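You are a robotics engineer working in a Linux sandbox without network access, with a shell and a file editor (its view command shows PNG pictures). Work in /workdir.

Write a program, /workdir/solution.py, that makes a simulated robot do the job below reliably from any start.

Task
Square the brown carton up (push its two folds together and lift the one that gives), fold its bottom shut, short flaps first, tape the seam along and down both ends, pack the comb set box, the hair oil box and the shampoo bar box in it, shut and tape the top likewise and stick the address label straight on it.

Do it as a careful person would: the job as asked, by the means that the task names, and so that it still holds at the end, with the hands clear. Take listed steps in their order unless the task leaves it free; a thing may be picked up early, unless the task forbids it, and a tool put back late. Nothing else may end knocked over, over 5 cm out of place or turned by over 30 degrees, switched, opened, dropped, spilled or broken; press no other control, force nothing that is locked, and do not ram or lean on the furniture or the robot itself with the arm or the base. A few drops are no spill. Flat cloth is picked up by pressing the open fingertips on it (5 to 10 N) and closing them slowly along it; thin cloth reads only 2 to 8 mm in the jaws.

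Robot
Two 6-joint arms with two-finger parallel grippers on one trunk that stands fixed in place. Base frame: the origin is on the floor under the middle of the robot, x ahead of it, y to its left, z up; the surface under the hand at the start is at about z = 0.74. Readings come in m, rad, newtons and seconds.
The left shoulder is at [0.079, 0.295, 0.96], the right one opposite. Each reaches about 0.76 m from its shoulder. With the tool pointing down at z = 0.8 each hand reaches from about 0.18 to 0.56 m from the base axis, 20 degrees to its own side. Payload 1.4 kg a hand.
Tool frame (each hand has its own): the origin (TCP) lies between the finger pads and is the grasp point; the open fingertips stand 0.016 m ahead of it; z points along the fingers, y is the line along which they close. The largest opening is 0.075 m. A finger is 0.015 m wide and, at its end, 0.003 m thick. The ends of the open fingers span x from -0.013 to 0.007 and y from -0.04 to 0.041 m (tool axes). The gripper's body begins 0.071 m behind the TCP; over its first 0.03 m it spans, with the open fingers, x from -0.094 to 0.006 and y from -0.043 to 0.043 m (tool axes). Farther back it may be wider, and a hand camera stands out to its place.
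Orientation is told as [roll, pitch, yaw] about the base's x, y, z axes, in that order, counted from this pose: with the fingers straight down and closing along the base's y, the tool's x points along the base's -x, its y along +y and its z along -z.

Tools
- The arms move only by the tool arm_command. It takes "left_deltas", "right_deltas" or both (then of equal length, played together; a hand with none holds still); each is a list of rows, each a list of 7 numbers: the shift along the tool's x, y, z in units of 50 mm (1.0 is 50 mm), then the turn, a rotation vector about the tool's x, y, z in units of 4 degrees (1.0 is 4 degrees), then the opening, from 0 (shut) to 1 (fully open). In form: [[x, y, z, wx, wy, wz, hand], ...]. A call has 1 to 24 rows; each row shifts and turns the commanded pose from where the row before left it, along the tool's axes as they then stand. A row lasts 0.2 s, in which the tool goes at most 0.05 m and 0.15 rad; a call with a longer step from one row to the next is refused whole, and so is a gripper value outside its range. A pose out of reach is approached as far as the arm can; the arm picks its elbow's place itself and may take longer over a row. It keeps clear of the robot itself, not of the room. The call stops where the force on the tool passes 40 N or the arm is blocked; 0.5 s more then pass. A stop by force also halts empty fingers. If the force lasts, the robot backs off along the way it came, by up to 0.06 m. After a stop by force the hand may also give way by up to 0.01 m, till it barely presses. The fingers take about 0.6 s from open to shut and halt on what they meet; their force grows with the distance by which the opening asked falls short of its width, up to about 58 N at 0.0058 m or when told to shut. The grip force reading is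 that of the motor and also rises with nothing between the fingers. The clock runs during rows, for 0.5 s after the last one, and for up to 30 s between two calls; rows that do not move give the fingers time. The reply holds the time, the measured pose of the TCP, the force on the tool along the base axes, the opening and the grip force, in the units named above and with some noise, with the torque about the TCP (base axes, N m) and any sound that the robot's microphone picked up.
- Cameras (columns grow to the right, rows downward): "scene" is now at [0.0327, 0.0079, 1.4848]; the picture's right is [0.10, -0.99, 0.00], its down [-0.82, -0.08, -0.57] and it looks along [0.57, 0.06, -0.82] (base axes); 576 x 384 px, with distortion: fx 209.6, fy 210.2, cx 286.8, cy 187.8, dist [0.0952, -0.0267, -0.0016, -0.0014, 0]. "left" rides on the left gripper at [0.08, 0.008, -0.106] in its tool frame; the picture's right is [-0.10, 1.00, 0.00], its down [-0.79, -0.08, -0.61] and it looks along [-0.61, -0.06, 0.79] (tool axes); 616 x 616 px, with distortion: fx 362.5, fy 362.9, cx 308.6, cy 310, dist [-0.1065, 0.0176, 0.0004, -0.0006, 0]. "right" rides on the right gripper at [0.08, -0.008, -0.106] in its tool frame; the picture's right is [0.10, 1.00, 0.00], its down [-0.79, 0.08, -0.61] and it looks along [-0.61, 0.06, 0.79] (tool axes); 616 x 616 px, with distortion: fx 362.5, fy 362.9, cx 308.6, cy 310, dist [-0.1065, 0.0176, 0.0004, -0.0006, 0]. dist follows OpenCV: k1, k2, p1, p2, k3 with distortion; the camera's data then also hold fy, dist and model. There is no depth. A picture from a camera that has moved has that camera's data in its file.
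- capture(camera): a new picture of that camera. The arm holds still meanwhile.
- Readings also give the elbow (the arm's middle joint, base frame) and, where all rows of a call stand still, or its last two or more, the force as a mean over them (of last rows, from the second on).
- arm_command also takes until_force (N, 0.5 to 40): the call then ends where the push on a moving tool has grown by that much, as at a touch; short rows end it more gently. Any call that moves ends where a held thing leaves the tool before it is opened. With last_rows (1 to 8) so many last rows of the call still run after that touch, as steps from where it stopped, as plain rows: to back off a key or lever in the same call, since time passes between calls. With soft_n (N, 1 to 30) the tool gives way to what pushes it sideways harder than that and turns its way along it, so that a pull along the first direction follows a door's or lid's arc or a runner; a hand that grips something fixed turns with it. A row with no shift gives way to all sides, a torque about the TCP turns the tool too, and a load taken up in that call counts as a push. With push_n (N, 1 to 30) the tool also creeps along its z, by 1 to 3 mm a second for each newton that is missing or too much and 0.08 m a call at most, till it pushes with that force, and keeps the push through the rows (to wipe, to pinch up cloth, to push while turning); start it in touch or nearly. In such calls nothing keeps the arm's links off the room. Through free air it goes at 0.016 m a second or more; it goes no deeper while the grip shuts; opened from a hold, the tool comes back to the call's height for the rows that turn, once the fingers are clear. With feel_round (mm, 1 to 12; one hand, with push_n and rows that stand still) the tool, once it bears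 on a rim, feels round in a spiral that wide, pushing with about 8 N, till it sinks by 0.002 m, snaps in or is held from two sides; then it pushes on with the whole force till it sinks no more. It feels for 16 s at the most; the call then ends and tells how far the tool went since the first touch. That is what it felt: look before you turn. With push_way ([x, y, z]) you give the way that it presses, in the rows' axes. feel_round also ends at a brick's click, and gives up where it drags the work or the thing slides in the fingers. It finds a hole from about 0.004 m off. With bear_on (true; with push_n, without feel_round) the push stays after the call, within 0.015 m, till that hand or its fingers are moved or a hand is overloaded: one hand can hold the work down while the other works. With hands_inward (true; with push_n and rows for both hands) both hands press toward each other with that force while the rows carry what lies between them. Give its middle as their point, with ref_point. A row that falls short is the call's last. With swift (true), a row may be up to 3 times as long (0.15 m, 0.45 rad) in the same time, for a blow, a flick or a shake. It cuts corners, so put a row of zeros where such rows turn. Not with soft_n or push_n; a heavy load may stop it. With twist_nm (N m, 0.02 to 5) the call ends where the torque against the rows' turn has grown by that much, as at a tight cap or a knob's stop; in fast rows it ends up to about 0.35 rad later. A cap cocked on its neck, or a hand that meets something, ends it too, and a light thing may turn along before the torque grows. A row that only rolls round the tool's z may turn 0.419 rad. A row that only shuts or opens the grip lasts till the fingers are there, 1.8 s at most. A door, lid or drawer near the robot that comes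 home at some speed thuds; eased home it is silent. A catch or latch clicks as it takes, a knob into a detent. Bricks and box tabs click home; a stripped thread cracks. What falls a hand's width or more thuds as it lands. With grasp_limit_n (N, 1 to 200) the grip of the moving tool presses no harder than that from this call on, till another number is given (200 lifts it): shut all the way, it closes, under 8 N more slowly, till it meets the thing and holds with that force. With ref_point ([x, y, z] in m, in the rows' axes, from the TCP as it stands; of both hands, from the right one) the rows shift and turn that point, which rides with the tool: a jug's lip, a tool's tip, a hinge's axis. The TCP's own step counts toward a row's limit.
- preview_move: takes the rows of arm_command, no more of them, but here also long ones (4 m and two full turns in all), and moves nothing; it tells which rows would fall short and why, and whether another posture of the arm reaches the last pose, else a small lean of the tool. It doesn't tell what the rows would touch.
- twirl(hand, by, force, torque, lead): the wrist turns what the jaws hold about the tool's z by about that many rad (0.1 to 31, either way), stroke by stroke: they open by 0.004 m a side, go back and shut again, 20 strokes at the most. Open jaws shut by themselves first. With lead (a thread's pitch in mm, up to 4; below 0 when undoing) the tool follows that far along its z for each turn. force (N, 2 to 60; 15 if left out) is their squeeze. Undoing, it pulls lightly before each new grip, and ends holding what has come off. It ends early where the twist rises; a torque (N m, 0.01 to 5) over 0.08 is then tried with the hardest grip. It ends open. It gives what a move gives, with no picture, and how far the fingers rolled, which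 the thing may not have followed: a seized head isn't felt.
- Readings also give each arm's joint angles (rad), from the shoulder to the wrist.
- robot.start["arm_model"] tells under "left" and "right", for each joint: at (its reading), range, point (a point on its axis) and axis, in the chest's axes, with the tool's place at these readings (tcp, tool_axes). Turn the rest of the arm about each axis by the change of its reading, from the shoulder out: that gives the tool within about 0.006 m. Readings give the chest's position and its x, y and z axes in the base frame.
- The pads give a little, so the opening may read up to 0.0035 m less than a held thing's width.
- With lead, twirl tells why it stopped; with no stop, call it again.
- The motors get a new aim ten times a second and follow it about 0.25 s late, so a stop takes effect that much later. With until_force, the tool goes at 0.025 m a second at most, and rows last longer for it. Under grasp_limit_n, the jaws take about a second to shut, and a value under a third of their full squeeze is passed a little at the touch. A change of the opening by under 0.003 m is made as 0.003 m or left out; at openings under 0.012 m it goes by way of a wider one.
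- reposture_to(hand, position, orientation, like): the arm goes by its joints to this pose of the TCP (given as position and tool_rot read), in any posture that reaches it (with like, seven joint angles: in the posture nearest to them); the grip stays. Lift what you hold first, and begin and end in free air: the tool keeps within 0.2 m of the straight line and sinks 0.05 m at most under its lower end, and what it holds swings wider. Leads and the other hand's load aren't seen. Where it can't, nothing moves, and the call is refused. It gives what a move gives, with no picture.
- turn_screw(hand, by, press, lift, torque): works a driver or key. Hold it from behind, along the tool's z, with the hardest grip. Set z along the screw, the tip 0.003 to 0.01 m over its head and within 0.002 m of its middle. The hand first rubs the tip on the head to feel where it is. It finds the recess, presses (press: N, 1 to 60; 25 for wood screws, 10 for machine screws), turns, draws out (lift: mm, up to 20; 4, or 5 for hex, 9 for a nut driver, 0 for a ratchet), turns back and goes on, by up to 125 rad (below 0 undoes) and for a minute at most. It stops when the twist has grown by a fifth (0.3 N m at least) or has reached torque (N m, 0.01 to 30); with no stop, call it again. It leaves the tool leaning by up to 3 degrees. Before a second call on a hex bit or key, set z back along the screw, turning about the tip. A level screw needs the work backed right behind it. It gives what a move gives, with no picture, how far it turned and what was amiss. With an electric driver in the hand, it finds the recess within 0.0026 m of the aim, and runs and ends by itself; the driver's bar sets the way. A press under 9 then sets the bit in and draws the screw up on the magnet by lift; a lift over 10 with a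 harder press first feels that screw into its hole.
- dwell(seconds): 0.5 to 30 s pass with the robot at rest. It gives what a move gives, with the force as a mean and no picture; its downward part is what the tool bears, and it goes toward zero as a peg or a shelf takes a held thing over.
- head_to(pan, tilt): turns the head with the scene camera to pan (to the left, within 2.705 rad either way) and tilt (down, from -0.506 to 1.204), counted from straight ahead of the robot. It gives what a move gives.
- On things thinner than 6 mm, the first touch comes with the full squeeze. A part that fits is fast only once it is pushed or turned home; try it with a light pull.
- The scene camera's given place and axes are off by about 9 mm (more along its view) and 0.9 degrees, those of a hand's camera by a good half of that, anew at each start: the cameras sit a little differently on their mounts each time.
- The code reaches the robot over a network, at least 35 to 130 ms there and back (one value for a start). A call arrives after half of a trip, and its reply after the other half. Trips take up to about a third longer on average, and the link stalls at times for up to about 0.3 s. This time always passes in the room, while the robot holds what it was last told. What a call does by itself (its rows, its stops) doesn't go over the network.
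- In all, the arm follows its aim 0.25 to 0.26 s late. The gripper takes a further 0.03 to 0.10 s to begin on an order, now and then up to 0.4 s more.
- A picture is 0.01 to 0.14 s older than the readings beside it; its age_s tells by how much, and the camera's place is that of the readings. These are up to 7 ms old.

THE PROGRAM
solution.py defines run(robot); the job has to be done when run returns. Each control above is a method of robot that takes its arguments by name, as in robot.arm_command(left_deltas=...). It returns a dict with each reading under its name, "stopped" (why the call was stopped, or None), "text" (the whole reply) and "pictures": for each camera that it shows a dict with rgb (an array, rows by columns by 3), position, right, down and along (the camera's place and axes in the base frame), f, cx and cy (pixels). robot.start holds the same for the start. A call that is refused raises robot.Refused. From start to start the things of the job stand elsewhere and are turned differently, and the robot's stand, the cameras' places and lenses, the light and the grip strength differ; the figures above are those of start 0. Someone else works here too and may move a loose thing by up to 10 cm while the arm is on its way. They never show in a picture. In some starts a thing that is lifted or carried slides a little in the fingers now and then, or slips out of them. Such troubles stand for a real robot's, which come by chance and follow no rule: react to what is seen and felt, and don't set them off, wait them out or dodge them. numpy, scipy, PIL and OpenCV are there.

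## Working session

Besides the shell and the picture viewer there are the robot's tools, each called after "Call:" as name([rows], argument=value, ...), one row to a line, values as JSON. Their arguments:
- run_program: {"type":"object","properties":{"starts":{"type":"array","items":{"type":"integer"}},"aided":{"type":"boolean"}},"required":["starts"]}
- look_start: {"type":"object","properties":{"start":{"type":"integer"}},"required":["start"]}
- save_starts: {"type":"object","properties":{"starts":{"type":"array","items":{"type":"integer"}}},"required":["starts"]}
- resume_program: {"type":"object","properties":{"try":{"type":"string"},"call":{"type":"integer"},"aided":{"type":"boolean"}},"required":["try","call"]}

Start 0 reads:
time_s: 0.0
left_position: [0.3242, 0.2245, 0.9831]
left_tool_rot: [-0.003, 0.0, 0.002]
left_contact_force: [1.3, -0.2, -0.6]
left_torque: [0.01, 0.0, 0.03]
left_gripper_width: 0.075
left_grasp_force: 0.2
left_joint angles: [0.237, 0.171, 0.0, 1.627, 1.342, 1.567, 0.239]
left_elbow: [0.1231, 0.2849, 1.2201]
right_position: [0.2683, -0.0506, 0.9819]
right_tool_rot: [0.0, -0.004, 0.0]
right_contact_force: [-0.1, -1.1, 0.1]
right_torque: [-0.03, -0.03, -0.03]
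right_gripper_width: 0.075
right_grasp_force: 0.1
right_joint angles: [0.78, 0.318, 0.0, 1.449, 1.375, 1.573, 0.78]
right_elbow: [0.133, -0.228, 1.211]
chest position: [-0.0001, 0.0001, 0.9601]
chest axes: [[1.0, -0.0004, 0.0], [0.0004, 1.0, 0.0], [0.0, 0.0, 1.0]]
head pan, tilt: [0.099, 0.965]
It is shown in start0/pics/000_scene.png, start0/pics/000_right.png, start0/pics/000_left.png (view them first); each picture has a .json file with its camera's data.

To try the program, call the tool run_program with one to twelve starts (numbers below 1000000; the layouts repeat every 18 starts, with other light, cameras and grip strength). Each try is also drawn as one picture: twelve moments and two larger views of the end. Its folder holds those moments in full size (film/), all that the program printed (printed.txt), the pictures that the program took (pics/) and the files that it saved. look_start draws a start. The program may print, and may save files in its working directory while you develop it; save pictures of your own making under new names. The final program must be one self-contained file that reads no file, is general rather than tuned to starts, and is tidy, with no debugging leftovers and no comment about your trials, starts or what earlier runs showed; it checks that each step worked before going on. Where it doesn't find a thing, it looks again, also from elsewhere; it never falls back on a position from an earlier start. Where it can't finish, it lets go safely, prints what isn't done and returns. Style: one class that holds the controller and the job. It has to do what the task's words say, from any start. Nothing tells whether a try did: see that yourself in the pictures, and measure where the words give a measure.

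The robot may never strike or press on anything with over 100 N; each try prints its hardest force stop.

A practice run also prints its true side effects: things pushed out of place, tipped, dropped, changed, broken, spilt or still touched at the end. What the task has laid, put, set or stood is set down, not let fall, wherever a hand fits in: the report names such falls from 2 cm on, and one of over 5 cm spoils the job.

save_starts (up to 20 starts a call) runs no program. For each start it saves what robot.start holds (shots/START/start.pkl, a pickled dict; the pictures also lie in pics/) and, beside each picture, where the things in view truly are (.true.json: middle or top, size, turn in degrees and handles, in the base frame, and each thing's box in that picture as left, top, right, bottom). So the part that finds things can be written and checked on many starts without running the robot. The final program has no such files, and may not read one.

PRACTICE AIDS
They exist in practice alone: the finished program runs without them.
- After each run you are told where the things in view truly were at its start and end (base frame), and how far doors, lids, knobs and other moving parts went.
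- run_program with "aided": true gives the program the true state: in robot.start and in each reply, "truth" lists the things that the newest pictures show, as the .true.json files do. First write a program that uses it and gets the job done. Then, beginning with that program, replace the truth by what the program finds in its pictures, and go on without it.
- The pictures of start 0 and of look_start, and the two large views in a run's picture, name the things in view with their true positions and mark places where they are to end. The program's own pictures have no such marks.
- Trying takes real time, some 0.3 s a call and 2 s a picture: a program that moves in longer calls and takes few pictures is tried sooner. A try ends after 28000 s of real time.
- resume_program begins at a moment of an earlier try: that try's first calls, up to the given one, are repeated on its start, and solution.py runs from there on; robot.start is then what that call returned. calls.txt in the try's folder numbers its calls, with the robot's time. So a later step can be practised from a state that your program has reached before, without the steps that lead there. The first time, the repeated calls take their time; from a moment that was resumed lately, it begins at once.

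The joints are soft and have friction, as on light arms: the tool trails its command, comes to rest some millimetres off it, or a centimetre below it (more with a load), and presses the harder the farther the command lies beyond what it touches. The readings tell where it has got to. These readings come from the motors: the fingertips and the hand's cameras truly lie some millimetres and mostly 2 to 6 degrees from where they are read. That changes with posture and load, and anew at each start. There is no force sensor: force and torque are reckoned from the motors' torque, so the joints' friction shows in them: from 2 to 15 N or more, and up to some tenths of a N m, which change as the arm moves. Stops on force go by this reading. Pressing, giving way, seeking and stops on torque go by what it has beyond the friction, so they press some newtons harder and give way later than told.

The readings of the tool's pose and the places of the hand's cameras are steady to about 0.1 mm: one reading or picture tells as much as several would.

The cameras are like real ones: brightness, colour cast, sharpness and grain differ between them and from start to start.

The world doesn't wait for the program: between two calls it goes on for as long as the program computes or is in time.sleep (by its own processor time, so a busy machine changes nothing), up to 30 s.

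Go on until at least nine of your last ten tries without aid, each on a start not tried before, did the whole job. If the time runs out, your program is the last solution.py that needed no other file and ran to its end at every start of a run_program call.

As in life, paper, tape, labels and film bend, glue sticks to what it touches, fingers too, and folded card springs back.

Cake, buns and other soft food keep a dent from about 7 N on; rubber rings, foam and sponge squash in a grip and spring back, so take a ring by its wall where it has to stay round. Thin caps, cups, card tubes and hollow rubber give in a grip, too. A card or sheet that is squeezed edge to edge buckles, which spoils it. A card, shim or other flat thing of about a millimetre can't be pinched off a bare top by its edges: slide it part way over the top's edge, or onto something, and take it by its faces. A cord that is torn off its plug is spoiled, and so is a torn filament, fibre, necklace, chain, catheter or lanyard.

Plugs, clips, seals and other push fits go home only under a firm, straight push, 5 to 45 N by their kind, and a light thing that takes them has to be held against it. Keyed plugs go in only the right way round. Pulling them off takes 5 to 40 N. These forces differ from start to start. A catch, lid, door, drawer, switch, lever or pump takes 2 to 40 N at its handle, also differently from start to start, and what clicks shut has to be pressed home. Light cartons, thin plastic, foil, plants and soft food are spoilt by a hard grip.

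```bash
cd /workdir; ls -laR . | head -50; cat start0/pics/*.json; nproc; free -g; python3 -c "import numpy, scipy, cv2, PIL; print(numpy.__version__, scipy.__version__, cv2.__version__, PIL.__version__)"; python3 --version
```

```text
.:
total 16
drwxr-xr-x  4 agent agent 4096 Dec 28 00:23 .
drwxr-xr-x 22 root  root  4096 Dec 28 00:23 ..
drwxr-xr-x  2 agent agent 4096 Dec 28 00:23 pics
drwxr-xr-x  3 agent agent 4096 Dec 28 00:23 start0

./pics:
total 8
drwxr-xr-x 2 agent agent 4096 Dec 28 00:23 .
drwxr-xr-x 4 agent agent 4096 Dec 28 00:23 ..

./start0:
total 12
drwxr-xr-x 3 agent agent 4096 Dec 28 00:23 .
drwxr-xr-x 4 agent agent 4096 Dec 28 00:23 ..
drwxr-xr-x 2 agent agent 4096 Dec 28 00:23 pics

./start0/pics:
total 1148
drwxr-xr-x 2 agent agent   4096 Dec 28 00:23 .
drwxr-xr-x 3 agent agent   4096 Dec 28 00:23 ..
-rw-r--r-- 1 agent agent    274 Jan  1  1970 000_left.json
-rw-r--r-- 1 agent agent 458376 Jan  1  1970 000_left.png
-rw-r--r-- 1 agent agent    278 Jan  1  1970 000_right.json
-rw-r--r-- 1 agent agent 420944 Jan  1  1970 000_right.png
-rw-r--r-- 1 agent agent    277 Jan  1  1970 000_scene.json
-rw-r--r-- 1 agent agent 271246 Jan  1  1970 000_scene.png
{"position": [0.2446, 0.2329, 1.0893], "right": [0.0973, 0.9953, -0.0031], "down": [0.7864, -0.075, 0.6131], "along": [0.61, -0.0621, -0.79], "f": 362.5, "cx": 308.6, "cy": 310.0, "fy": 362.9, "dist": [-0.1065, 0.0176, 0.0004, -0.0006, 0], "model": "radial", "age_s": 0.108}{"position": [0.1878, -0.0588, 1.0877], "right": [-0.0961, 0.9954, 0.0001], "down": [0.7846, 0.0757, 0.6154], "along": [0.6125, 0.0593, -0.7882], "f": 362.5, "cx": 308.6, "cy": 310.0, "fy": 362.9, "dist": [-0.1065, 0.0176, 0.0004, -0.0006, 0], "model": "radial", "age_s": 0.095}{"position": [0.0327, 0.0079, 1.4848], "right": [0.0997, -0.995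, 0.0], "down": [-0.8176, -0.0819, -0.5699], "along": [0.5671, 0.0568, -0.8217], "f": 209.6, "cx": 286.8, "cy": 187.8, "fy": 210.2, "dist": [0.0952, -0.0267, -0.0016, -0.0014, 0], "model": "radial", "age_s": 0.096}2
               total        used        free      shared  buff/cache   available
Mem:               3           0           3           0           0           3
Swap:              0           0           0
2.3.5 1.16.1 4.12.0 12.3.0
Python 3.13.15
```

View /workdir/start0/pics/000_scene.png

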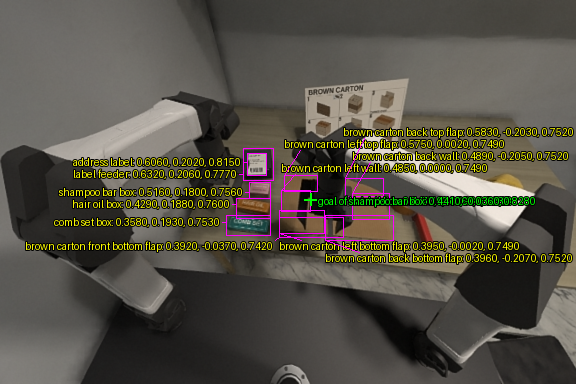

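View /workdir/start0/pics/000_right.png

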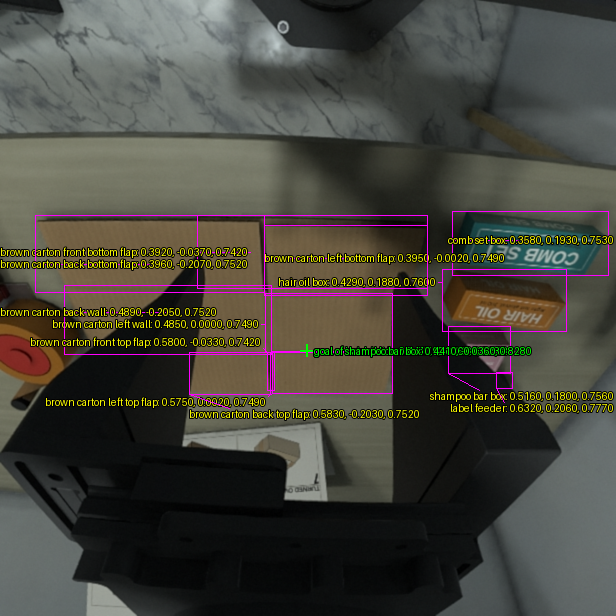

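View /workdir/start0/pics/000_left.png

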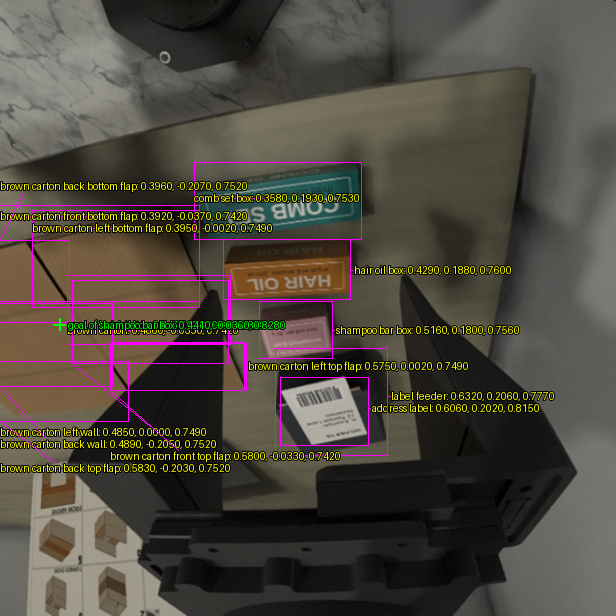

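Call:
save_starts(starts=[0,1,2,3,4,5,6,7,8,9,10,11,12,13,14,15,16,17])

```text
shots/0: start.pkl, pics/000_scene.true.json, pics/000_right.true.json, pics/000_left.true.json
shots/1: start.pkl, pics/000_scene.true.json, pics/000_right.true.json, pics/000_left.true.json
shots/2: start.pkl, pics/000_scene.true.json, pics/000_right.true.json, pics/000_left.true.json
shots/3: start.pkl, pics/000_scene.true.json, pics/000_right.true.json, pics/000_left.true.json
shots/4: start.pkl, pics/000_scene.true.json, pics/000_right.true.json, pics/000_left.true.json
shots/5: start.pkl, pics/000_scene.true.json, pics/000_right.true.json, pics/000_left.true.json
shots/6: start.pkl, pics/000_scene.true.json, pics/000_right.true.json, pics/000_left.true.json
shots/7: start.pkl, pics/000_scene.true.json, pics/000_right.true.json, pics/000_left.true.json
shots/8: start.pkl, pics/000_scene.true.json, pics/000_right.true.json, pics/000_left.true.json
shots/9: start.pkl, pics/000_scene.true.json, pics/000_right.true.json, pics/000_left.true.json
shots/10: start.pkl, pics/000_scene.true.json, pics/000_right.true.json, pics/000_left.true.json
shots/11: start.pkl, pics/000_scene.true.json, pics/000_right.true.json, pics/000_left.true.json
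shots/12: start.pkl, pics/000_scene.true.json, pics/000_right.true.json, pics/000_left.true.json
shots/13: start.pkl, pics/000_scene.true.json, pics/000_right.true.json, pics/000_left.true.json
shots/14: start.pkl, pics/000_scene.true.json, pics/000_right.true.json, pics/000_left.true.json
shots/15: start.pkl, pics/000_scene.true.json, pics/000_right.true.json, pics/000_left.true.json
shots/16: start.pkl, pics/000_scene.true.json, pics/000_right.true.json, pics/000_left.true.json
shots/17: start.pkl, pics/000_scene.true.json, pics/000_right.true.json, pics/000_left.true.json
```

```bash
cd /workdir; ls -R shots | head -40; cat shots/0/pics/*.true.json
```

```text
shots:
0
1
10
11
12
13
14
15
16
17
2
3
4
5
6
7
8
9

shots/0:
pics
start.pkl

shots/0/pics:
000_left.json
000_left.png
000_left.true.json
000_right.json
000_right.png
000_right.true.json
000_scene.json
000_scene.png
000_scene.true.json

shots/1:
pics
start.pkl

shots/1/pics:
{"time_s": 0.0, "things": [{"name": "brown carton", "centre": [0.486, -0.035, 0.742], "size": [0.24, 0.101, 0.004], "yaw": -89.0, "tilt": 0, "foot_top_z": [0.74, 0.743], "box": [67, 275, 230, 344]}, {"name": "comb set box", "centre": [0.358, 0.193, 0.753], "size": [0.15, 0.048, 0.026], "yaw": -91.0, "tilt": 0, "foot_top_z": [0.74, 0.766], "box": [194, 162, 361, 239]}, {"name": "brown carton inside", "top": [0.441, -0.036, 0.828], "size": [0.228, 0.158], "yaw": -89.0}, {"name": "hair oil box", "centre": [0.429, 0.188, 0.76], "size": [0.125, 0.042, 0.04], "yaw": -95.0, "tilt": 0, "foot_top_z": [0.74, 0.78], "box": [223, 239, 350, 299]}, {"name": "shampoo bar box", "centre": [0.516, 0.18, 0.756], "size": [0.078, 0.054, 0.032], "yaw": -90.0, "tilt": 0, "foot_top_z": [0.74, 0.772], "box": [259, 301, 332, 358]}, {"name": "address label", "centre":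 [0.606, 0.202, 0.815], "size": [0.076, 0.114, 0.0], "yaw": -81.0, "tilt": 0, "foot_top_z": [0.814, 0.816], "box": [280, 377, 368, 445]}, {"name": "brown carton left bottom flap", "centre": [0.395, -0.002, 0.749], "handles": [[0.361, -0.03, 0.75]], "moves": "turns", "axis": [0.02, -1.0, 0.03], "pivot": [0.438, -0.001, 0.749], "now": 0.0, "shut_open": [90.0, 0.0], "box": [32, 210, 199, 307]}, {"name": "brown carton front bottom flap", "centre": [0.392, -0.037, 0.742], "handles": [[0.356, 0.001, 0.742]], "moves": "turns", "axis": [-0.02, 1.0, 0.0], "pivot": [0.435, -0.036, 0.742], "now": 0.0, "shut_open": [90.0, 0.0], "box": [-13, 205, 199, 301]}, {"name": "brown carton back bottom flap", "centre": [0.396, -0.207, 0.752], "handles": [[0.362, -0.247, 0.752]], "moves": "turns", "axis": [0.02, -1.0, 0.0], "pivot": [0.439, -0.206, 0.752], "now": 0.0, "shut_open": [90.0, 0.0], "box": [-22, 240, 69, 322]}, {"name": "brown carton left wall", "centre": [0.485, 0.0, 0.749], "moves": "turns", "axis": [-1.0, -0.02, 0.0], "pivot": [0.487, -0.085, 0.75], "now": 2.0, "shut_open": [90.0, 0.0], "box": [72, 280, 228, 363]}, {"name": "brown carton back wall", "centre": [0.489, -0.205, 0.752], "moves": "turns", "axis": [-1.0, -0.02, 0.0], "pivot": [0.492, -0.325, 0.75], "now": 178.0, "shut_open": [90.0, 0.0], "box": [-22, 303, 112, 386]}, {"name": "label feeder", "centre": [0.632, 0.206, 0.777], "size": [0.12, 0.118, 0.075], "yaw": -81.0, "tilt": 0, "foot_top_z": [0.74, 0.815], "box": [275, 348, 387, 455]}, {"name": "brown carton left top flap", "centre": [0.575, 0.002, 0.749], "handles": [[0.61, 0.003, 0.749]], "moves": "turns", "axis": [-0.02, 1.0, -0.03], "pivot": [0.532, 0.001, 0.749], "now": 0.0, "shut_open": [90.0, 0.0], "box": [111, 342, 244, 390]}, {"name": "brown carton front top flap",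 "centre": [0.58, -0.033, 0.742], "handles": [[0.614, -0.032, 0.742]], "moves": "turns", "axis": [0.02, -1.0, 0.0], "pivot": [0.536, -0.034, 0.742], "now": 0.0, "shut_open": [90.0, 0.0], "box": [110, 343, 246, 390]}, {"name": "brown carton back top flap", "centre": [0.583, -0.203, 0.752], "handles": [[0.618, -0.202, 0.752]], "moves": "turns", "axis": [-0.02, 1.0, 0.0], "pivot": [0.54, -0.204, 0.752], "now": 0.0, "shut_open": [90.0, 0.0], "box": [-20, 361, 128, 421]}]}{"time_s": 0.0, "things": [{"name": "brown carton", "centre": [0.486, -0.035, 0.742], "size": [0.24, 0.101, 0.004], "yaw": -89.0, "tilt": 0, "foot_top_z": [0.74, 0.743]}, {"name": "comb set box", "centre": [0.358, 0.193, 0.753], "size": [0.15, 0.048, 0.026], "yaw": -91.0, "tilt": 0, "foot_top_z": [0.74, 0.766], "box": [452, 211, 608, 275]}, {"name": "brown carton inside", "top": [0.441, -0.036, 0.828], "size": [0.228, 0.158], "yaw": -89.0}, {"name": "hair oil box", "centre": [0.429, 0.188, 0.76], "size": [0.125, 0.042, 0.04], "yaw": -95.0, "tilt": 0, "foot_top_z": [0.74, 0.78], "box": [442, 269, 566, 331]}, {"name": "shampoo bar box", "centre": [0.516, 0.18, 0.756], "size": [0.078, 0.054, 0.032], "yaw": -90.0, "tilt": 0, "foot_top_z": [0.74, 0.772], "box": [448, 326, 510, 373]}, {"name": "address label", "centre": [0.606, 0.202, 0.815], "size": [0.076, 0.114, 0.0], "yaw": -81.0, "tilt": 0, "foot_top_z": [0.814, 0.816]}, {"name": "brown carton left bottom flap", "centre": [0.395, -0.002, 0.749], "handles": [[0.361, -0.03, 0.75]], "moves": "turns", "axis": [0.02, -1.0, 0.03], "pivot": [0.438, -0.001, 0.749], "now": 0.0, "shut_open": [90.0, 0.0], "box": [264, 225, 427, 295]}, {"name": "brown carton front bottom flap", "centre": [0.392, -0.037, 0.742], "handles": [[0.356, 0.001, 0.742]], "moves": "turns", "axis":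 [-0.02, 1.0, 0.0], "pivot": [0.435, -0.036, 0.742], "now": 0.0, "shut_open": [90.0, 0.0], "box": [197, 215, 427, 288]}, {"name": "brown carton back bottom flap", "centre": [0.396, -0.207, 0.752], "handles": [[0.362, -0.247, 0.752]], "moves": "turns", "axis": [0.02, -1.0, 0.0], "pivot": [0.439, -0.206, 0.752], "now": 0.0, "shut_open": [90.0, 0.0], "box": [35, 215, 264, 292]}, {"name": "brown carton left wall", "centre": [0.485, 0.0, 0.749], "moves": "turns", "axis": [-1.0, -0.02, 0.0], "pivot": [0.487, -0.085, 0.75], "now": 2.0, "shut_open": [90.0, 0.0], "box": [265, 293, 392, 352]}, {"name": "brown carton back wall", "centre": [0.489, -0.205, 0.752], "moves": "turns", "axis": [-1.0, -0.02, 0.0], "pivot": [0.492, -0.325, 0.75], "now": 178.0, "shut_open": [90.0, 0.0], "box": [64, 285, 271, 354]}, {"name": "label feeder", "centre": [0.632, 0.206, 0.777], "size": [0.12, 0.118, 0.075], "yaw": -81.0, "tilt": 0, "foot_top_z": [0.74, 0.815], "box": [496, 372, 512, 388]}, {"name": "brown carton left top flap", "centre": [0.575, 0.002, 0.749], "handles": [[0.61, 0.003, 0.749]], "moves": "turns", "axis": [-0.02, 1.0, -0.03], "pivot": [0.532, 0.001, 0.749], "now": 0.0, "shut_open": [90.0, 0.0], "box": [272, 351, 392, 393]}, {"name": "brown carton front top flap", "centre": [0.58, -0.033, 0.742], "handles": [[0.614, -0.032, 0.742]], "moves": "turns", "axis": [0.02, -1.0, 0.0], "pivot": [0.536, -0.034, 0.742], "now": 0.0, "shut_open": [90.0, 0.0], "box": [267, 352, 274, 390]}, {"name": "brown carton back top flap", "centre": [0.583, -0.203, 0.752], "handles": [[0.618, -0.202, 0.752]], "moves": "turns", "axis": [-0.02, 1.0, 0.0], "pivot": [0.54, -0.204, 0.752], "now": 0.0, "shut_open": [90.0, 0.0], "box": [189, 352, 270, 394]}]}{"time_s": 0.0, "things": [{"name": "brown carton", "centre":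 [0.486, -0.035, 0.742], "size": [0.24, 0.101, 0.004], "yaw": -89.0, "tilt": 0, "foot_top_z": [0.74, 0.743]}, {"name": "comb set box", "centre": [0.358, 0.193, 0.753], "size": [0.15, 0.048, 0.026], "yaw": -91.0, "tilt": 0, "foot_top_z": [0.74, 0.766], "box": [226, 215, 270, 235]}, {"name": "brown carton inside", "top": [0.441, -0.036, 0.828], "size": [0.228, 0.158], "yaw": -89.0}, {"name": "hair oil box", "centre": [0.429, 0.188, 0.76], "size": [0.125, 0.042, 0.04], "yaw": -95.0, "tilt": 0, "foot_top_z": [0.74, 0.78], "box": [236, 198, 270, 218]}, {"name": "shampoo bar box", "centre": [0.516, 0.18, 0.756], "size": [0.078, 0.054, 0.032], "yaw": -90.0, "tilt": 0, "foot_top_z": [0.74, 0.772], "box": [249, 182, 270, 198]}, {"name": "address label", "centre": [0.606, 0.202, 0.815], "size": [0.076, 0.114, 0.0], "yaw": -81.0, "tilt": 0, "foot_top_z": [0.814, 0.816], "box": [247, 153, 266, 175]}, {"name": "brown carton left bottom flap", "centre": [0.395, -0.002, 0.749], "handles": [[0.361, -0.03, 0.75]], "moves": "turns", "axis": [0.02, -1.0, 0.03], "pivot": [0.438, -0.001, 0.749], "now": 0.0, "shut_open": [90.0, 0.0], "box": [279, 210, 324, 233]}, {"name": "brown carton front bottom flap", "centre": [0.392, -0.037, 0.742], "handles": [[0.356, 0.001, 0.742]], "moves": "turns", "axis": [-0.02, 1.0, 0.0], "pivot": [0.435, -0.036, 0.742], "now": 0.0, "shut_open": [90.0, 0.0], "box": [279, 217, 343, 237]}, {"name": "brown carton back bottom flap", "centre": [0.396, -0.207, 0.752], "handles": [[0.362, -0.247, 0.752]], "moves": "turns", "axis": [0.02, -1.0, 0.0], "pivot": [0.439, -0.206, 0.752], "now": 0.0, "shut_open": [90.0, 0.0], "box": [325, 215, 393, 240]}, {"name": "brown carton left wall", "centre": [0.485, 0.0, 0.749], "moves": "turns", "axis": [-1.0, -0.02, 0.0], "pivot": [0.487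, -0.085, 0.75], "now": 2.0, "shut_open": [90.0, 0.0], "box": [281, 190, 310, 211]}, {"name": "brown carton back wall", "centre": [0.489, -0.205, 0.752], "moves": "turns", "axis": [-1.0, -0.02, 0.0], "pivot": [0.492, -0.325, 0.75], "now": 178.0, "shut_open": [90.0, 0.0], "box": [352, 193, 389, 219]}, {"name": "label feeder", "centre": [0.632, 0.206, 0.777], "size": [0.12, 0.118, 0.075], "yaw": -81.0, "tilt": 0, "foot_top_z": [0.74, 0.815], "box": [243, 148, 273, 180]}, {"name": "brown carton left top flap", "centre": [0.575, 0.002, 0.749], "handles": [[0.61, 0.003, 0.749]], "moves": "turns", "axis": [-0.02, 1.0, -0.03], "pivot": [0.532, 0.001, 0.749], "now": 0.0, "shut_open": [90.0, 0.0], "box": [284, 175, 317, 191]}, {"name": "brown carton front top flap", "centre": [0.58, -0.033, 0.742], "handles": [[0.614, -0.032, 0.742]], "moves": "turns", "axis": [0.02, -1.0, 0.0], "pivot": [0.536, -0.034, 0.742], "now": 0.0, "shut_open": [90.0, 0.0]}, {"name": "brown carton back top flap", "centre": [0.583, -0.203, 0.752], "handles": [[0.618, -0.202, 0.752]], "moves": "turns", "axis": [-0.02, 1.0, 0.0], "pivot": [0.54, -0.204, 0.752], "now": 0.0, "shut_open": [90.0, 0.0], "box": [345, 178, 383, 196]}]}
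```

```bash
cd /workdir; mkdir -p tmp; cat > tmp/show.py <<'E'
import sys, pickle, json, glob
import numpy as np
s=pickle.load(open('shots/0/start.pkl','rb'))
for k,v in s.items():
    if k=='pictures':
        for c,d in v.items(): print(c,{a:(b.shape if a=='rgb' else b) for a,b in d.items()})
    else: print(k, repr(v)[:3000])
E
python3 tmp/show.py
python3 - <<'E'
from PIL import Image
im=Image.open('/workdir/shots/0/pics/000_scene.png').resize((1728,1152),Image.LANCZOS); im.save('/workdir/tmp/a.png')
E
```

```text
stopped None
text 'time_s: 0.0\nleft_position: [0.3242, 0.2245, 0.9831]\nleft_tool_rot: [-0.003, 0.0, 0.002]\nleft_contact_force: [1.3, -0.2, -0.6]\nleft_torque: [0.01, 0.0, 0.03]\nleft_gripper_width: 0.075\nleft_grasp_force: 0.2\nleft_joint angles: [0.237, 0.171, 0.0, 1.627, 1.342, 1.567, 0.239]\nleft_elbow: [0.1231, 0.2849, 1.2201]\nright_position: [0.2683, -0.0506, 0.9819]\nright_tool_rot: [0.0, -0.004, 0.0]\nright_contact_force: [-0.1, -1.1, 0.1]\nright_torque: [-0.03, -0.03, -0.03]\nright_gripper_width: 0.075\nright_grasp_force: 0.1\nright_joint angles: [0.78, 0.318, 0.0, 1.449, 1.375, 1.573, 0.78]\nright_elbow: [0.133, -0.228, 1.211]\nchest position: [-0.0001, 0.0001, 0.9601]\nchest axes: [[1.0, -0.0004, 0.0], [0.0004, 1.0, 0.0], [0.0, 0.0, 1.0]]\nhead pan, tilt: [0.099, 0.965]'
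time_s 0.0
left_position [0.3242, 0.2245, 0.9831]
left_tool_rot [-0.003, 0.0, 0.002]
left_contact_force [1.3, -0.2, -0.6]
left_torque [0.01, 0.0, 0.03]
left_gripper_width 0.075
left_grasp_force 0.2
left_joint angles [0.237, 0.171, 0.0, 1.627, 1.342, 1.567, 0.239]
left_elbow [0.1231, 0.2849, 1.2201]
right_position [0.2683, -0.0506, 0.9819]
right_tool_rot [0.0, -0.004, 0.0]
right_contact_force [-0.1, -1.1, 0.1]
right_torque [-0.03, -0.03, -0.03]
right_gripper_width 0.075
right_grasp_force 0.1
right_joint angles [0.78, 0.318, 0.0, 1.449, 1.375, 1.573, 0.78]
right_elbow [0.133, -0.228, 1.211]
chest position [-0.0001, 0.0001, 0.9601]
chest axes [[1.0, -0.0004, 0.0], [0.0004, 1.0, 0.0], [0.0, 0.0, 1.0]]
head pan, tilt [0.099, 0.965]
scene {'position': array([0.0327, 0.0079, 1.4848]), 'right': array([ 0.0997, -0.995 ,  0.    ]), 'down': array([-0.8176, -0.0819, -0.5699]), 'along': array([ 0.5671,  0.0568, -0.8217]), 'f': 209.6, 'cx': 286.8, 'cy': 187.8, 'fy': 210.2, 'dist': array([ 0.0952, -0.0267, -0.0016, -0.0014,  0.    ]), 'model': 'radial', 'age_s': 0.096, 'rgb': (384, 576, 3)}
right {'position': array([ 0.1878, -0.0588,  1.0877]), 'right': array([-9.610e-02,  9.954e-01,  1.000e-04]), 'down': array([0.7846, 0.0757, 0.6154]), 'along': array([ 0.6125,  0.0593, -0.7882]), 'f': 362.5, 'cx': 308.6, 'cy': 310.0, 'fy': 362.9, 'dist': array([-0.1065,  0.0176,  0.0004, -0.0006,  0.    ]), 'model': 'radial', 'age_s': 0.095, 'rgb': (616, 616, 3)}
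left {'position': array([0.2446, 0.2329, 1.0893]), 'right': array([ 0.0973,  0.9953, -0.0031]), 'down': array([ 0.7864, -0.075 ,  0.6131]), 'along': array([ 0.61  , -0.0621, -0.79  ]), 'f': 362.5, 'cx': 308.6, 'cy': 310.0, 'fy': 362.9, 'dist': array([-0.1065,  0.0176,  0.0004, -0.0006,  0.    ]), 'model': 'radial', 'age_s': 0.108, 'rgb': (616, 616, 3)}
arm_model {'left': {'at': [0.23754, 0.17069, 0.0, 1.62717, 1.34268, 1.56713, 0.23946], 'range': [[-2.58309, 3.01942], [-1.53589, 2.05949], [0.0, 0.0], [0.03491, 3.05433], [-1.53589, 1.53589], [0.03491, 3.10669], [-2.05949, 2.05949]], 'point': [[0.06, 0.3, -0.0409], [0.0794, 0.2953, 0.0], [0.0794, 0.2953, 0.0], [0.123, 0.2847, 0.2602], [0.3682, 0.2254, 0.2635], [0.4066, 0.2161, 0.1895], [0.3683, 0.2252, 0.1542]], 'axis': [[0.0, 0.0, -1.0], [0.2353, 0.9719, 0.0], [0.0, 0.0, 0.0], [0.2353, 0.9719, 0.0], [0.2353, 0.9719, 0.0], [0.9719, -0.2353, 0.001], [-0.0001, 0.0038, 1.0]], 'slides': [False, False, False, False, False, False, False], 'tcp': [0.3243, 0.2247, 0.0232], 'tool_axes': [[-1.0, -0.0018, -0.0001], [-0.0018, 1.0, -0.0038], [0.0001, -0.0038, -1.0]]}, 'right': {'at': [0.78086, 0.31713, 0.0, 1.44775, 1.37445, 1.57307, 0.78051], 'range': [[-2.58309, 3.01942], [-1.53589, 2.05949], [0.0, 0.0], [0.03491, 3.05433], [-1.53589, 1.53589], [0.03491, 3.10669], [-2.05949, 2.05949]], 'point': [[0.06, -0.3, -0.0409], [0.0742, -0.2859, 0.0], [0.0742, -0.2859, 0.0], [0.1327, -0.228, 0.2508], [0.3116, -0.0506, 0.2624], [0.3398, -0.0227, 0.1885], [0.3119, -0.0505, 0.1531]], 'axis': [[0.0, 0.0, 1.0], [-0.7039, 0.7103, 0.0], [0.0, 0.0, 0.0], [-0.7039, 0.7103, 0.0], [-0.7039, 0.7103, 0.0], [-0.7103, -0.7039, -0.0022], [0.0032, -0.0001, -1.0]], 'slides': [False, False, False, False, False, False, False], 'tcp': [0.2683, -0.0505, 0.022], 'tool_axes':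 [[-1.0, -0.0003, -0.0032], [-0.0003, 1.0, -0.0001], [0.0032, -0.0001, -1.0]]}}
```

View /workdir/tmp/a.png

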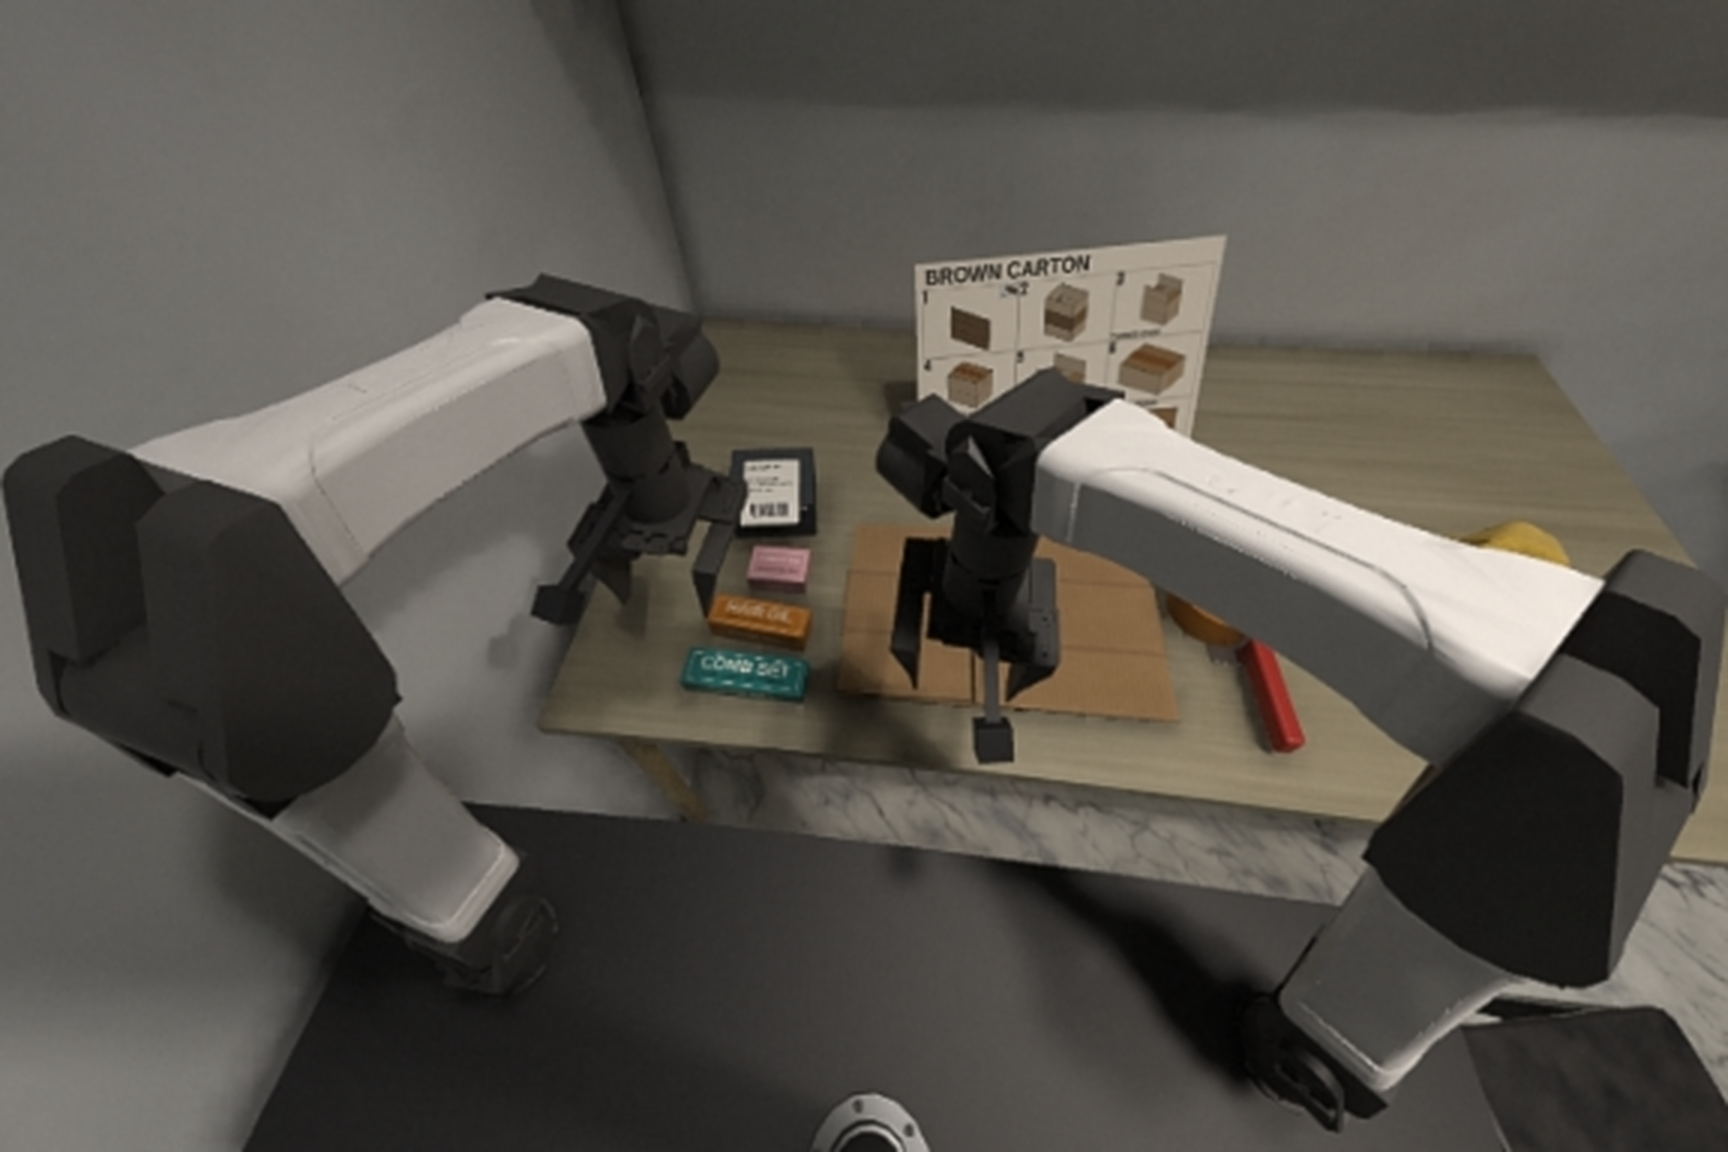

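```bash
cd /workdir; python3 - <<'E'
from PIL import Image, ImageDraw
import json,glob
for k in range(2):
    W=Image.new('RGB',(3*640,3*400))
    for i in range(9):
        s=k*9+i
        im=Image.open(f'shots/{s}/pics/000_scene.png')
        w,h=im.size
        im=im.crop((int(w*.2),int(h*.12),int(w*.95),int(h*.12+w*.75*400/640))).resize((640,400),Image.LANCZOS)
        ImageDraw.Draw(im).text((5,5),f'{s} {w}x{h}',fill='yellow')
        W.paste(im,((i%3)*640,(i//3)*400))
    W.save(f'tmp/m{k}.png')
for s in range(18):
    T={}
    for f in glob.glob(f'shots/{s}/pics/*.true.json'):
        for t in json.load(open(f))['things']: T[t['name']]=t
    print('==',s)
    for n,t in T.items():
        if 'flap' in n or 'wall' in n: continue
        print('  ',n,t.get('centre',t.get('top')),t.get('size'),t.get('yaw'))
E
```

```text
== 0
   brown carton [0.486, -0.035, 0.742] [0.24, 0.101, 0.004] -89.0
   comb set box [0.358, 0.193, 0.753] [0.15, 0.048, 0.026] -91.0
   brown carton inside [0.441, -0.036, 0.828] [0.228, 0.158] -89.0
   hair oil box [0.429, 0.188, 0.76] [0.125, 0.042, 0.04] -95.0
   shampoo bar box [0.516, 0.18, 0.756] [0.078, 0.054, 0.032] -90.0
   address label [0.606, 0.202, 0.815] [0.076, 0.114, 0.0] -81.0
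   label feeder [0.632, 0.206, 0.777] [0.12, 0.118, 0.075] -81.0
== 1
   brown carton [0.38, 0.006, 0.742] [0.24, 0.101, 0.004] -87.0
   comb set box [0.314, 0.233, 0.753] [0.15, 0.048, 0.026] -89.0
   brown carton inside [0.335, 0.004, 0.828] [0.228, 0.158] -87.0
   hair oil box [0.383, 0.217, 0.76] [0.125, 0.042, 0.04] -86.0
   shampoo bar box [0.467, 0.212, 0.756] [0.078, 0.054, 0.032] -99.0
   address label [0.554, 0.223, 0.815] [0.076, 0.114, 0.0] -94.0
   label feeder [0.58, 0.222, 0.777] [0.12, 0.118, 0.075] -94.0
   red tape gun [0.443, -0.355, 0.769] [0.307, 0.125, 0.058] 2.0
== 2
   brown carton [0.424, -0.039, 0.742] [0.24, 0.101, 0.004] -78.0
   comb set box [0.336, 0.202, 0.753] [0.15, 0.048, 0.026] -88.0
   brown carton inside [0.38, -0.048, 0.828] [0.228, 0.158] -78.0
   hair oil box [0.43, 0.223, 0.76] [0.125, 0.042, 0.04] -88.0
   shampoo bar box [0.511, 0.222, 0.756] [0.078, 0.054, 0.032] -78.0
   address label [0.595, 0.255, 0.815] [0.076, 0.114, 0.0] -91.0
   label feeder [0.621, 0.254, 0.777] [0.12, 0.118, 0.075] -91.0
   red tape gun [0.463, -0.389, 0.769] [0.307, 0.125, 0.058] 5.0
== 3
   comb set box [0.345, 0.205, 0.753] [0.15, 0.048, 0.026] -90.0
   brown carton inside [0.457, -0.032, 0.828] [0.228, 0.158] -104.0
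   hair oil box [0.412, 0.267, 0.76] [0.125, 0.042, 0.04] -85.0
   shampoo bar box [0.505, 0.205, 0.756] [0.078, 0.054, 0.032] -90.0
   address label [0.599, 0.205, 0.815] [0.076, 0.114, 0.0] -90.0
   label feeder [0.625, 0.205, 0.777] [0.12, 0.118, 0.075] -90.0
== 4
   brown carton [0.445, 0.288, 0.742] [0.24, 0.101, 0.004] -33.0
   comb set box [0.221, 0.336, 0.753] [0.15, 0.048, 0.026] -45.0
   brown carton inside [0.42, 0.251, 0.828] [0.228, 0.158] -33.0
   hair oil box [0.226, 0.445, 0.76] [0.125, 0.042, 0.04] -45.0
   shampoo bar box [0.302, 0.491, 0.756] [0.078, 0.054, 0.032] 114.0
   address label [0.364, 0.571, 0.815] [0.076, 0.114, 0.0] -32.0
   label feeder [0.378, 0.593, 0.777] [0.12, 0.118, 0.075] -32.0
== 5
   brown carton [0.456, -0.07, 0.742] [0.24, 0.101, 0.004] -98.0
   comb set box [0.304, 0.163, 0.753] [0.15, 0.048, 0.026] -94.0
   brown carton inside [0.411, -0.064, 0.828] [0.228, 0.158] -98.0
   hair oil box [0.377, 0.196, 0.76] [0.125, 0.042, 0.04] -88.0
   shampoo bar box [0.443, 0.161, 0.756] [0.078, 0.054, 0.032] -89.0
   address label [0.56, 0.176, 0.815] [0.076, 0.114, 0.0] -100.0
   label feeder [0.586, 0.172, 0.777] [0.12, 0.118, 0.075] -100.0
== 6
   brown carton [0.488, 0.012, 0.742] [0.24, 0.101, 0.004] -82.0
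   comb set box [0.367, 0.275, 0.753] [0.15, 0.048, 0.026] 96.0
   brown carton inside [0.444, 0.006, 0.828] [0.228, 0.158] -82.0
   hair oil box [0.482, 0.244, 0.76] [0.125, 0.042, 0.04] -81.0
   shampoo bar box [0.56, 0.229, 0.756] [0.078, 0.054, 0.032] -95.0
   address label [0.661, 0.266, 0.815] [0.076, 0.114, 0.0] -104.0
== 7
   brown carton [0.488, -0.05, 0.742] [0.24, 0.101, 0.004] -95.0
   comb set box [0.385, 0.272, 0.753] [0.15, 0.048, 0.026] 90.0
   brown carton inside [0.443, -0.046, 0.828] [0.228, 0.158] -95.0
   hair oil box [0.479, 0.207, 0.76] [0.125, 0.042, 0.04] -88.0
   shampoo bar box [0.558, 0.168, 0.756] [0.078, 0.054, 0.032] -73.0
   address label [0.649, 0.185, 0.815] [0.076, 0.114, 0.0] -90.0
   red tape gun [0.524, -0.425, 0.769] [0.307, 0.125, 0.058] -6.0
== 8
   brown carton [0.366, 0.101, 0.742] [0.24, 0.101, 0.004] -86.0
   comb set box [0.261, 0.355, 0.753] [0.15, 0.048, 0.026] 88.0
   brown carton inside [0.322, 0.098, 0.828] [0.228, 0.158] -86.0
   hair oil box [0.337, 0.308, 0.76] [0.125, 0.042, 0.04] -93.0
   shampoo bar box [0.424, 0.287, 0.756] [0.078, 0.054, 0.032] -92.0
   address label [0.506, 0.295, 0.815] [0.076, 0.114, 0.0] -88.0
   label feeder [0.532, 0.296, 0.777] [0.12, 0.118, 0.075] -88.0
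   red tape gun [0.388, -0.332, 0.769] [0.307, 0.125, 0.058] -16.0
== 9
   brown carton [0.423, -0.051, 0.742] [0.24, 0.101, 0.004] -85.0
   comb set box [0.279, 0.196, 0.753] [0.15, 0.048, 0.026] -68.0
   brown carton inside [0.379, -0.055, 0.828] [0.228, 0.158] -85.0
   hair oil box [0.377, 0.177, 0.76] [0.125, 0.042, 0.04] -82.0
   shampoo bar box [0.463, 0.181, 0.756] [0.078, 0.054, 0.032] 74.0
   address label [0.563, 0.205, 0.815] [0.076, 0.114, 0.0] -105.0
   label feeder [0.588, 0.198, 0.777] [0.12, 0.118, 0.075] -105.0
   red tape gun [0.446, -0.415, 0.769] [0.307, 0.125, 0.058] 14.0
== 10
   brown carton [0.337, -0.001, 0.742] [0.24, 0.101, 0.004] -95.0
   comb set box [0.232, 0.249, 0.753] [0.15, 0.048, 0.026] 87.0
   brown carton inside [0.293, 0.003, 0.828] [0.228, 0.158] -95.0
   hair oil box [0.345, 0.321, 0.76] [0.125, 0.042, 0.04] 55.0
   shampoo bar box [0.377, 0.18, 0.756] [0.078, 0.054, 0.032] -90.0
   address label [0.501, 0.229, 0.815] [0.076, 0.114, 0.0] -91.0
   label feeder [0.527, 0.229, 0.777] [0.12, 0.118, 0.075] -91.0
   red tape gun [0.386, -0.396, 0.769] [0.307, 0.125, 0.058] 28.0
== 11
   brown carton [0.366, -0.064, 0.742] [0.24, 0.101, 0.004] -100.0
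   comb set box [0.239, 0.234, 0.753] [0.15, 0.048, 0.026] 81.0
   brown carton inside [0.322, -0.056, 0.828] [0.228, 0.158] -100.0
   hair oil box [0.326, 0.175, 0.76] [0.125, 0.042, 0.04] -91.0
   shampoo bar box [0.409, 0.174, 0.756] [0.078, 0.054, 0.032] -89.0
   address label [0.511, 0.208, 0.815] [0.076, 0.114, 0.0] -112.0
   label feeder [0.535, 0.198, 0.777] [0.12, 0.118, 0.075] -112.0
   red tape gun [0.378, -0.432, 0.769] [0.307, 0.125, 0.058] 7.0
== 12
   brown carton [0.49, 0.0, 0.742] [0.24, 0.101, 0.004] -99.0
   comb set box [0.343, 0.225, 0.753] [0.15, 0.048, 0.026] 102.0
   brown carton inside [0.446, 0.007, 0.828] [0.228, 0.158] -99.0
   hair oil box [0.425, 0.255, 0.76] [0.125, 0.042, 0.04] -90.0
   shampoo bar box [0.504, 0.261, 0.756] [0.078, 0.054, 0.032] -101.0
   address label [0.607, 0.243, 0.815] [0.076, 0.114, 0.0] -79.0
   label feeder [0.633, 0.248, 0.777] [0.12, 0.118, 0.075] -79.0
   red tape gun [0.462, -0.372, 0.769] [0.307, 0.125, 0.058] 9.0
== 13
   brown carton [0.305, -0.059, 0.742] [0.24, 0.101, 0.004] -91.0
   comb set box [0.201, 0.193, 0.753] [0.15, 0.048, 0.026] -96.0
   brown carton inside [0.26, -0.058, 0.828] [0.228, 0.158] -91.0
   hair oil box [0.281, 0.167, 0.76] [0.125, 0.042, 0.04] -84.0
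   shampoo bar box [0.355, 0.201, 0.756] [0.078, 0.054, 0.032] -85.0
   address label [0.46, 0.175, 0.815] [0.076, 0.114, 0.0] -67.0
   label feeder [0.484, 0.185, 0.777] [0.12, 0.118, 0.075] -67.0
   red tape gun [0.331, -0.431, 0.769] [0.307, 0.125, 0.058] -1.0
== 14
   comb set box [0.34, 0.193, 0.753] [0.15, 0.048, 0.026] -78.0
   brown carton inside [0.446, -0.05, 0.828] [0.228, 0.158] -111.0
   hair oil box [0.445, 0.19, 0.76] [0.125, 0.042, 0.04] -89.0
   shampoo bar box [0.515, 0.263, 0.756] [0.078, 0.054, 0.032] -86.0
   address label [0.614, 0.204, 0.815] [0.076, 0.114, 0.0] -83.0
   label feeder [0.639, 0.207, 0.777] [0.12, 0.118, 0.075] -83.0
== 15
   brown carton [0.347, 0.016, 0.742] [0.24, 0.101, 0.004] -80.0
   comb set box [0.25, 0.243, 0.753] [0.15, 0.048, 0.026] -84.0
   brown carton inside [0.303, 0.008, 0.828] [0.228, 0.158] -80.0
   hair oil box [0.327, 0.26, 0.76] [0.125, 0.042, 0.04] -97.0
   shampoo bar box [0.41, 0.23, 0.756] [0.078, 0.054, 0.032] -99.0
   address label [0.51, 0.25, 0.815] [0.076, 0.114, 0.0] -90.0
   label feeder [0.536, 0.25, 0.777] [0.12, 0.118, 0.075] -90.0
   red tape gun [0.382, -0.348, 0.769] [0.307, 0.125, 0.058] -3.0
== 16
   brown carton [0.432, -0.041, 0.742] [0.24, 0.101, 0.004] -82.0
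   comb set box [0.303, 0.173, 0.753] [0.15, 0.048, 0.026] -93.0
   brown carton inside [0.388, -0.047, 0.828] [0.228, 0.158] -82.0
   hair oil box [0.414, 0.127, 0.76] [0.125, 0.042, 0.04] -5.0
   shampoo bar box [0.444, 0.215, 0.756] [0.078, 0.054, 0.032] 123.0
   address label [0.563, 0.178, 0.815] [0.076, 0.114, 0.0] -93.0
   label feeder [0.589, 0.177, 0.777] [0.12, 0.118, 0.075] -93.0
   red tape gun [0.447, -0.447, 0.769] [0.307, 0.125, 0.058] -11.0
== 17
   brown carton [0.388, -0.263, 0.742] [0.24, 0.101, 0.004] -122.0
   comb set box [0.536, 0.074, 0.753] [0.15, 0.048, 0.026] -146.0
   brown carton inside [0.351, -0.239, 0.828] [0.228, 0.158] -122.0
   hair oil box [0.519, -0.074, 0.76] [0.125, 0.042, 0.04] -131.0
   shampoo bar box [0.552, -0.155, 0.756] [0.078, 0.054, 0.032] -151.0
   address label [0.675, -0.161, 0.815] [0.076, 0.114, 0.0] -138.0
   red tape gun [0.113, -0.566, 0.769] [0.307, 0.125, 0.058] -34.0
   carton leaflet [0.585, -0.616, 0.873] [0.42, 0.193, 0.265] -152.0
```

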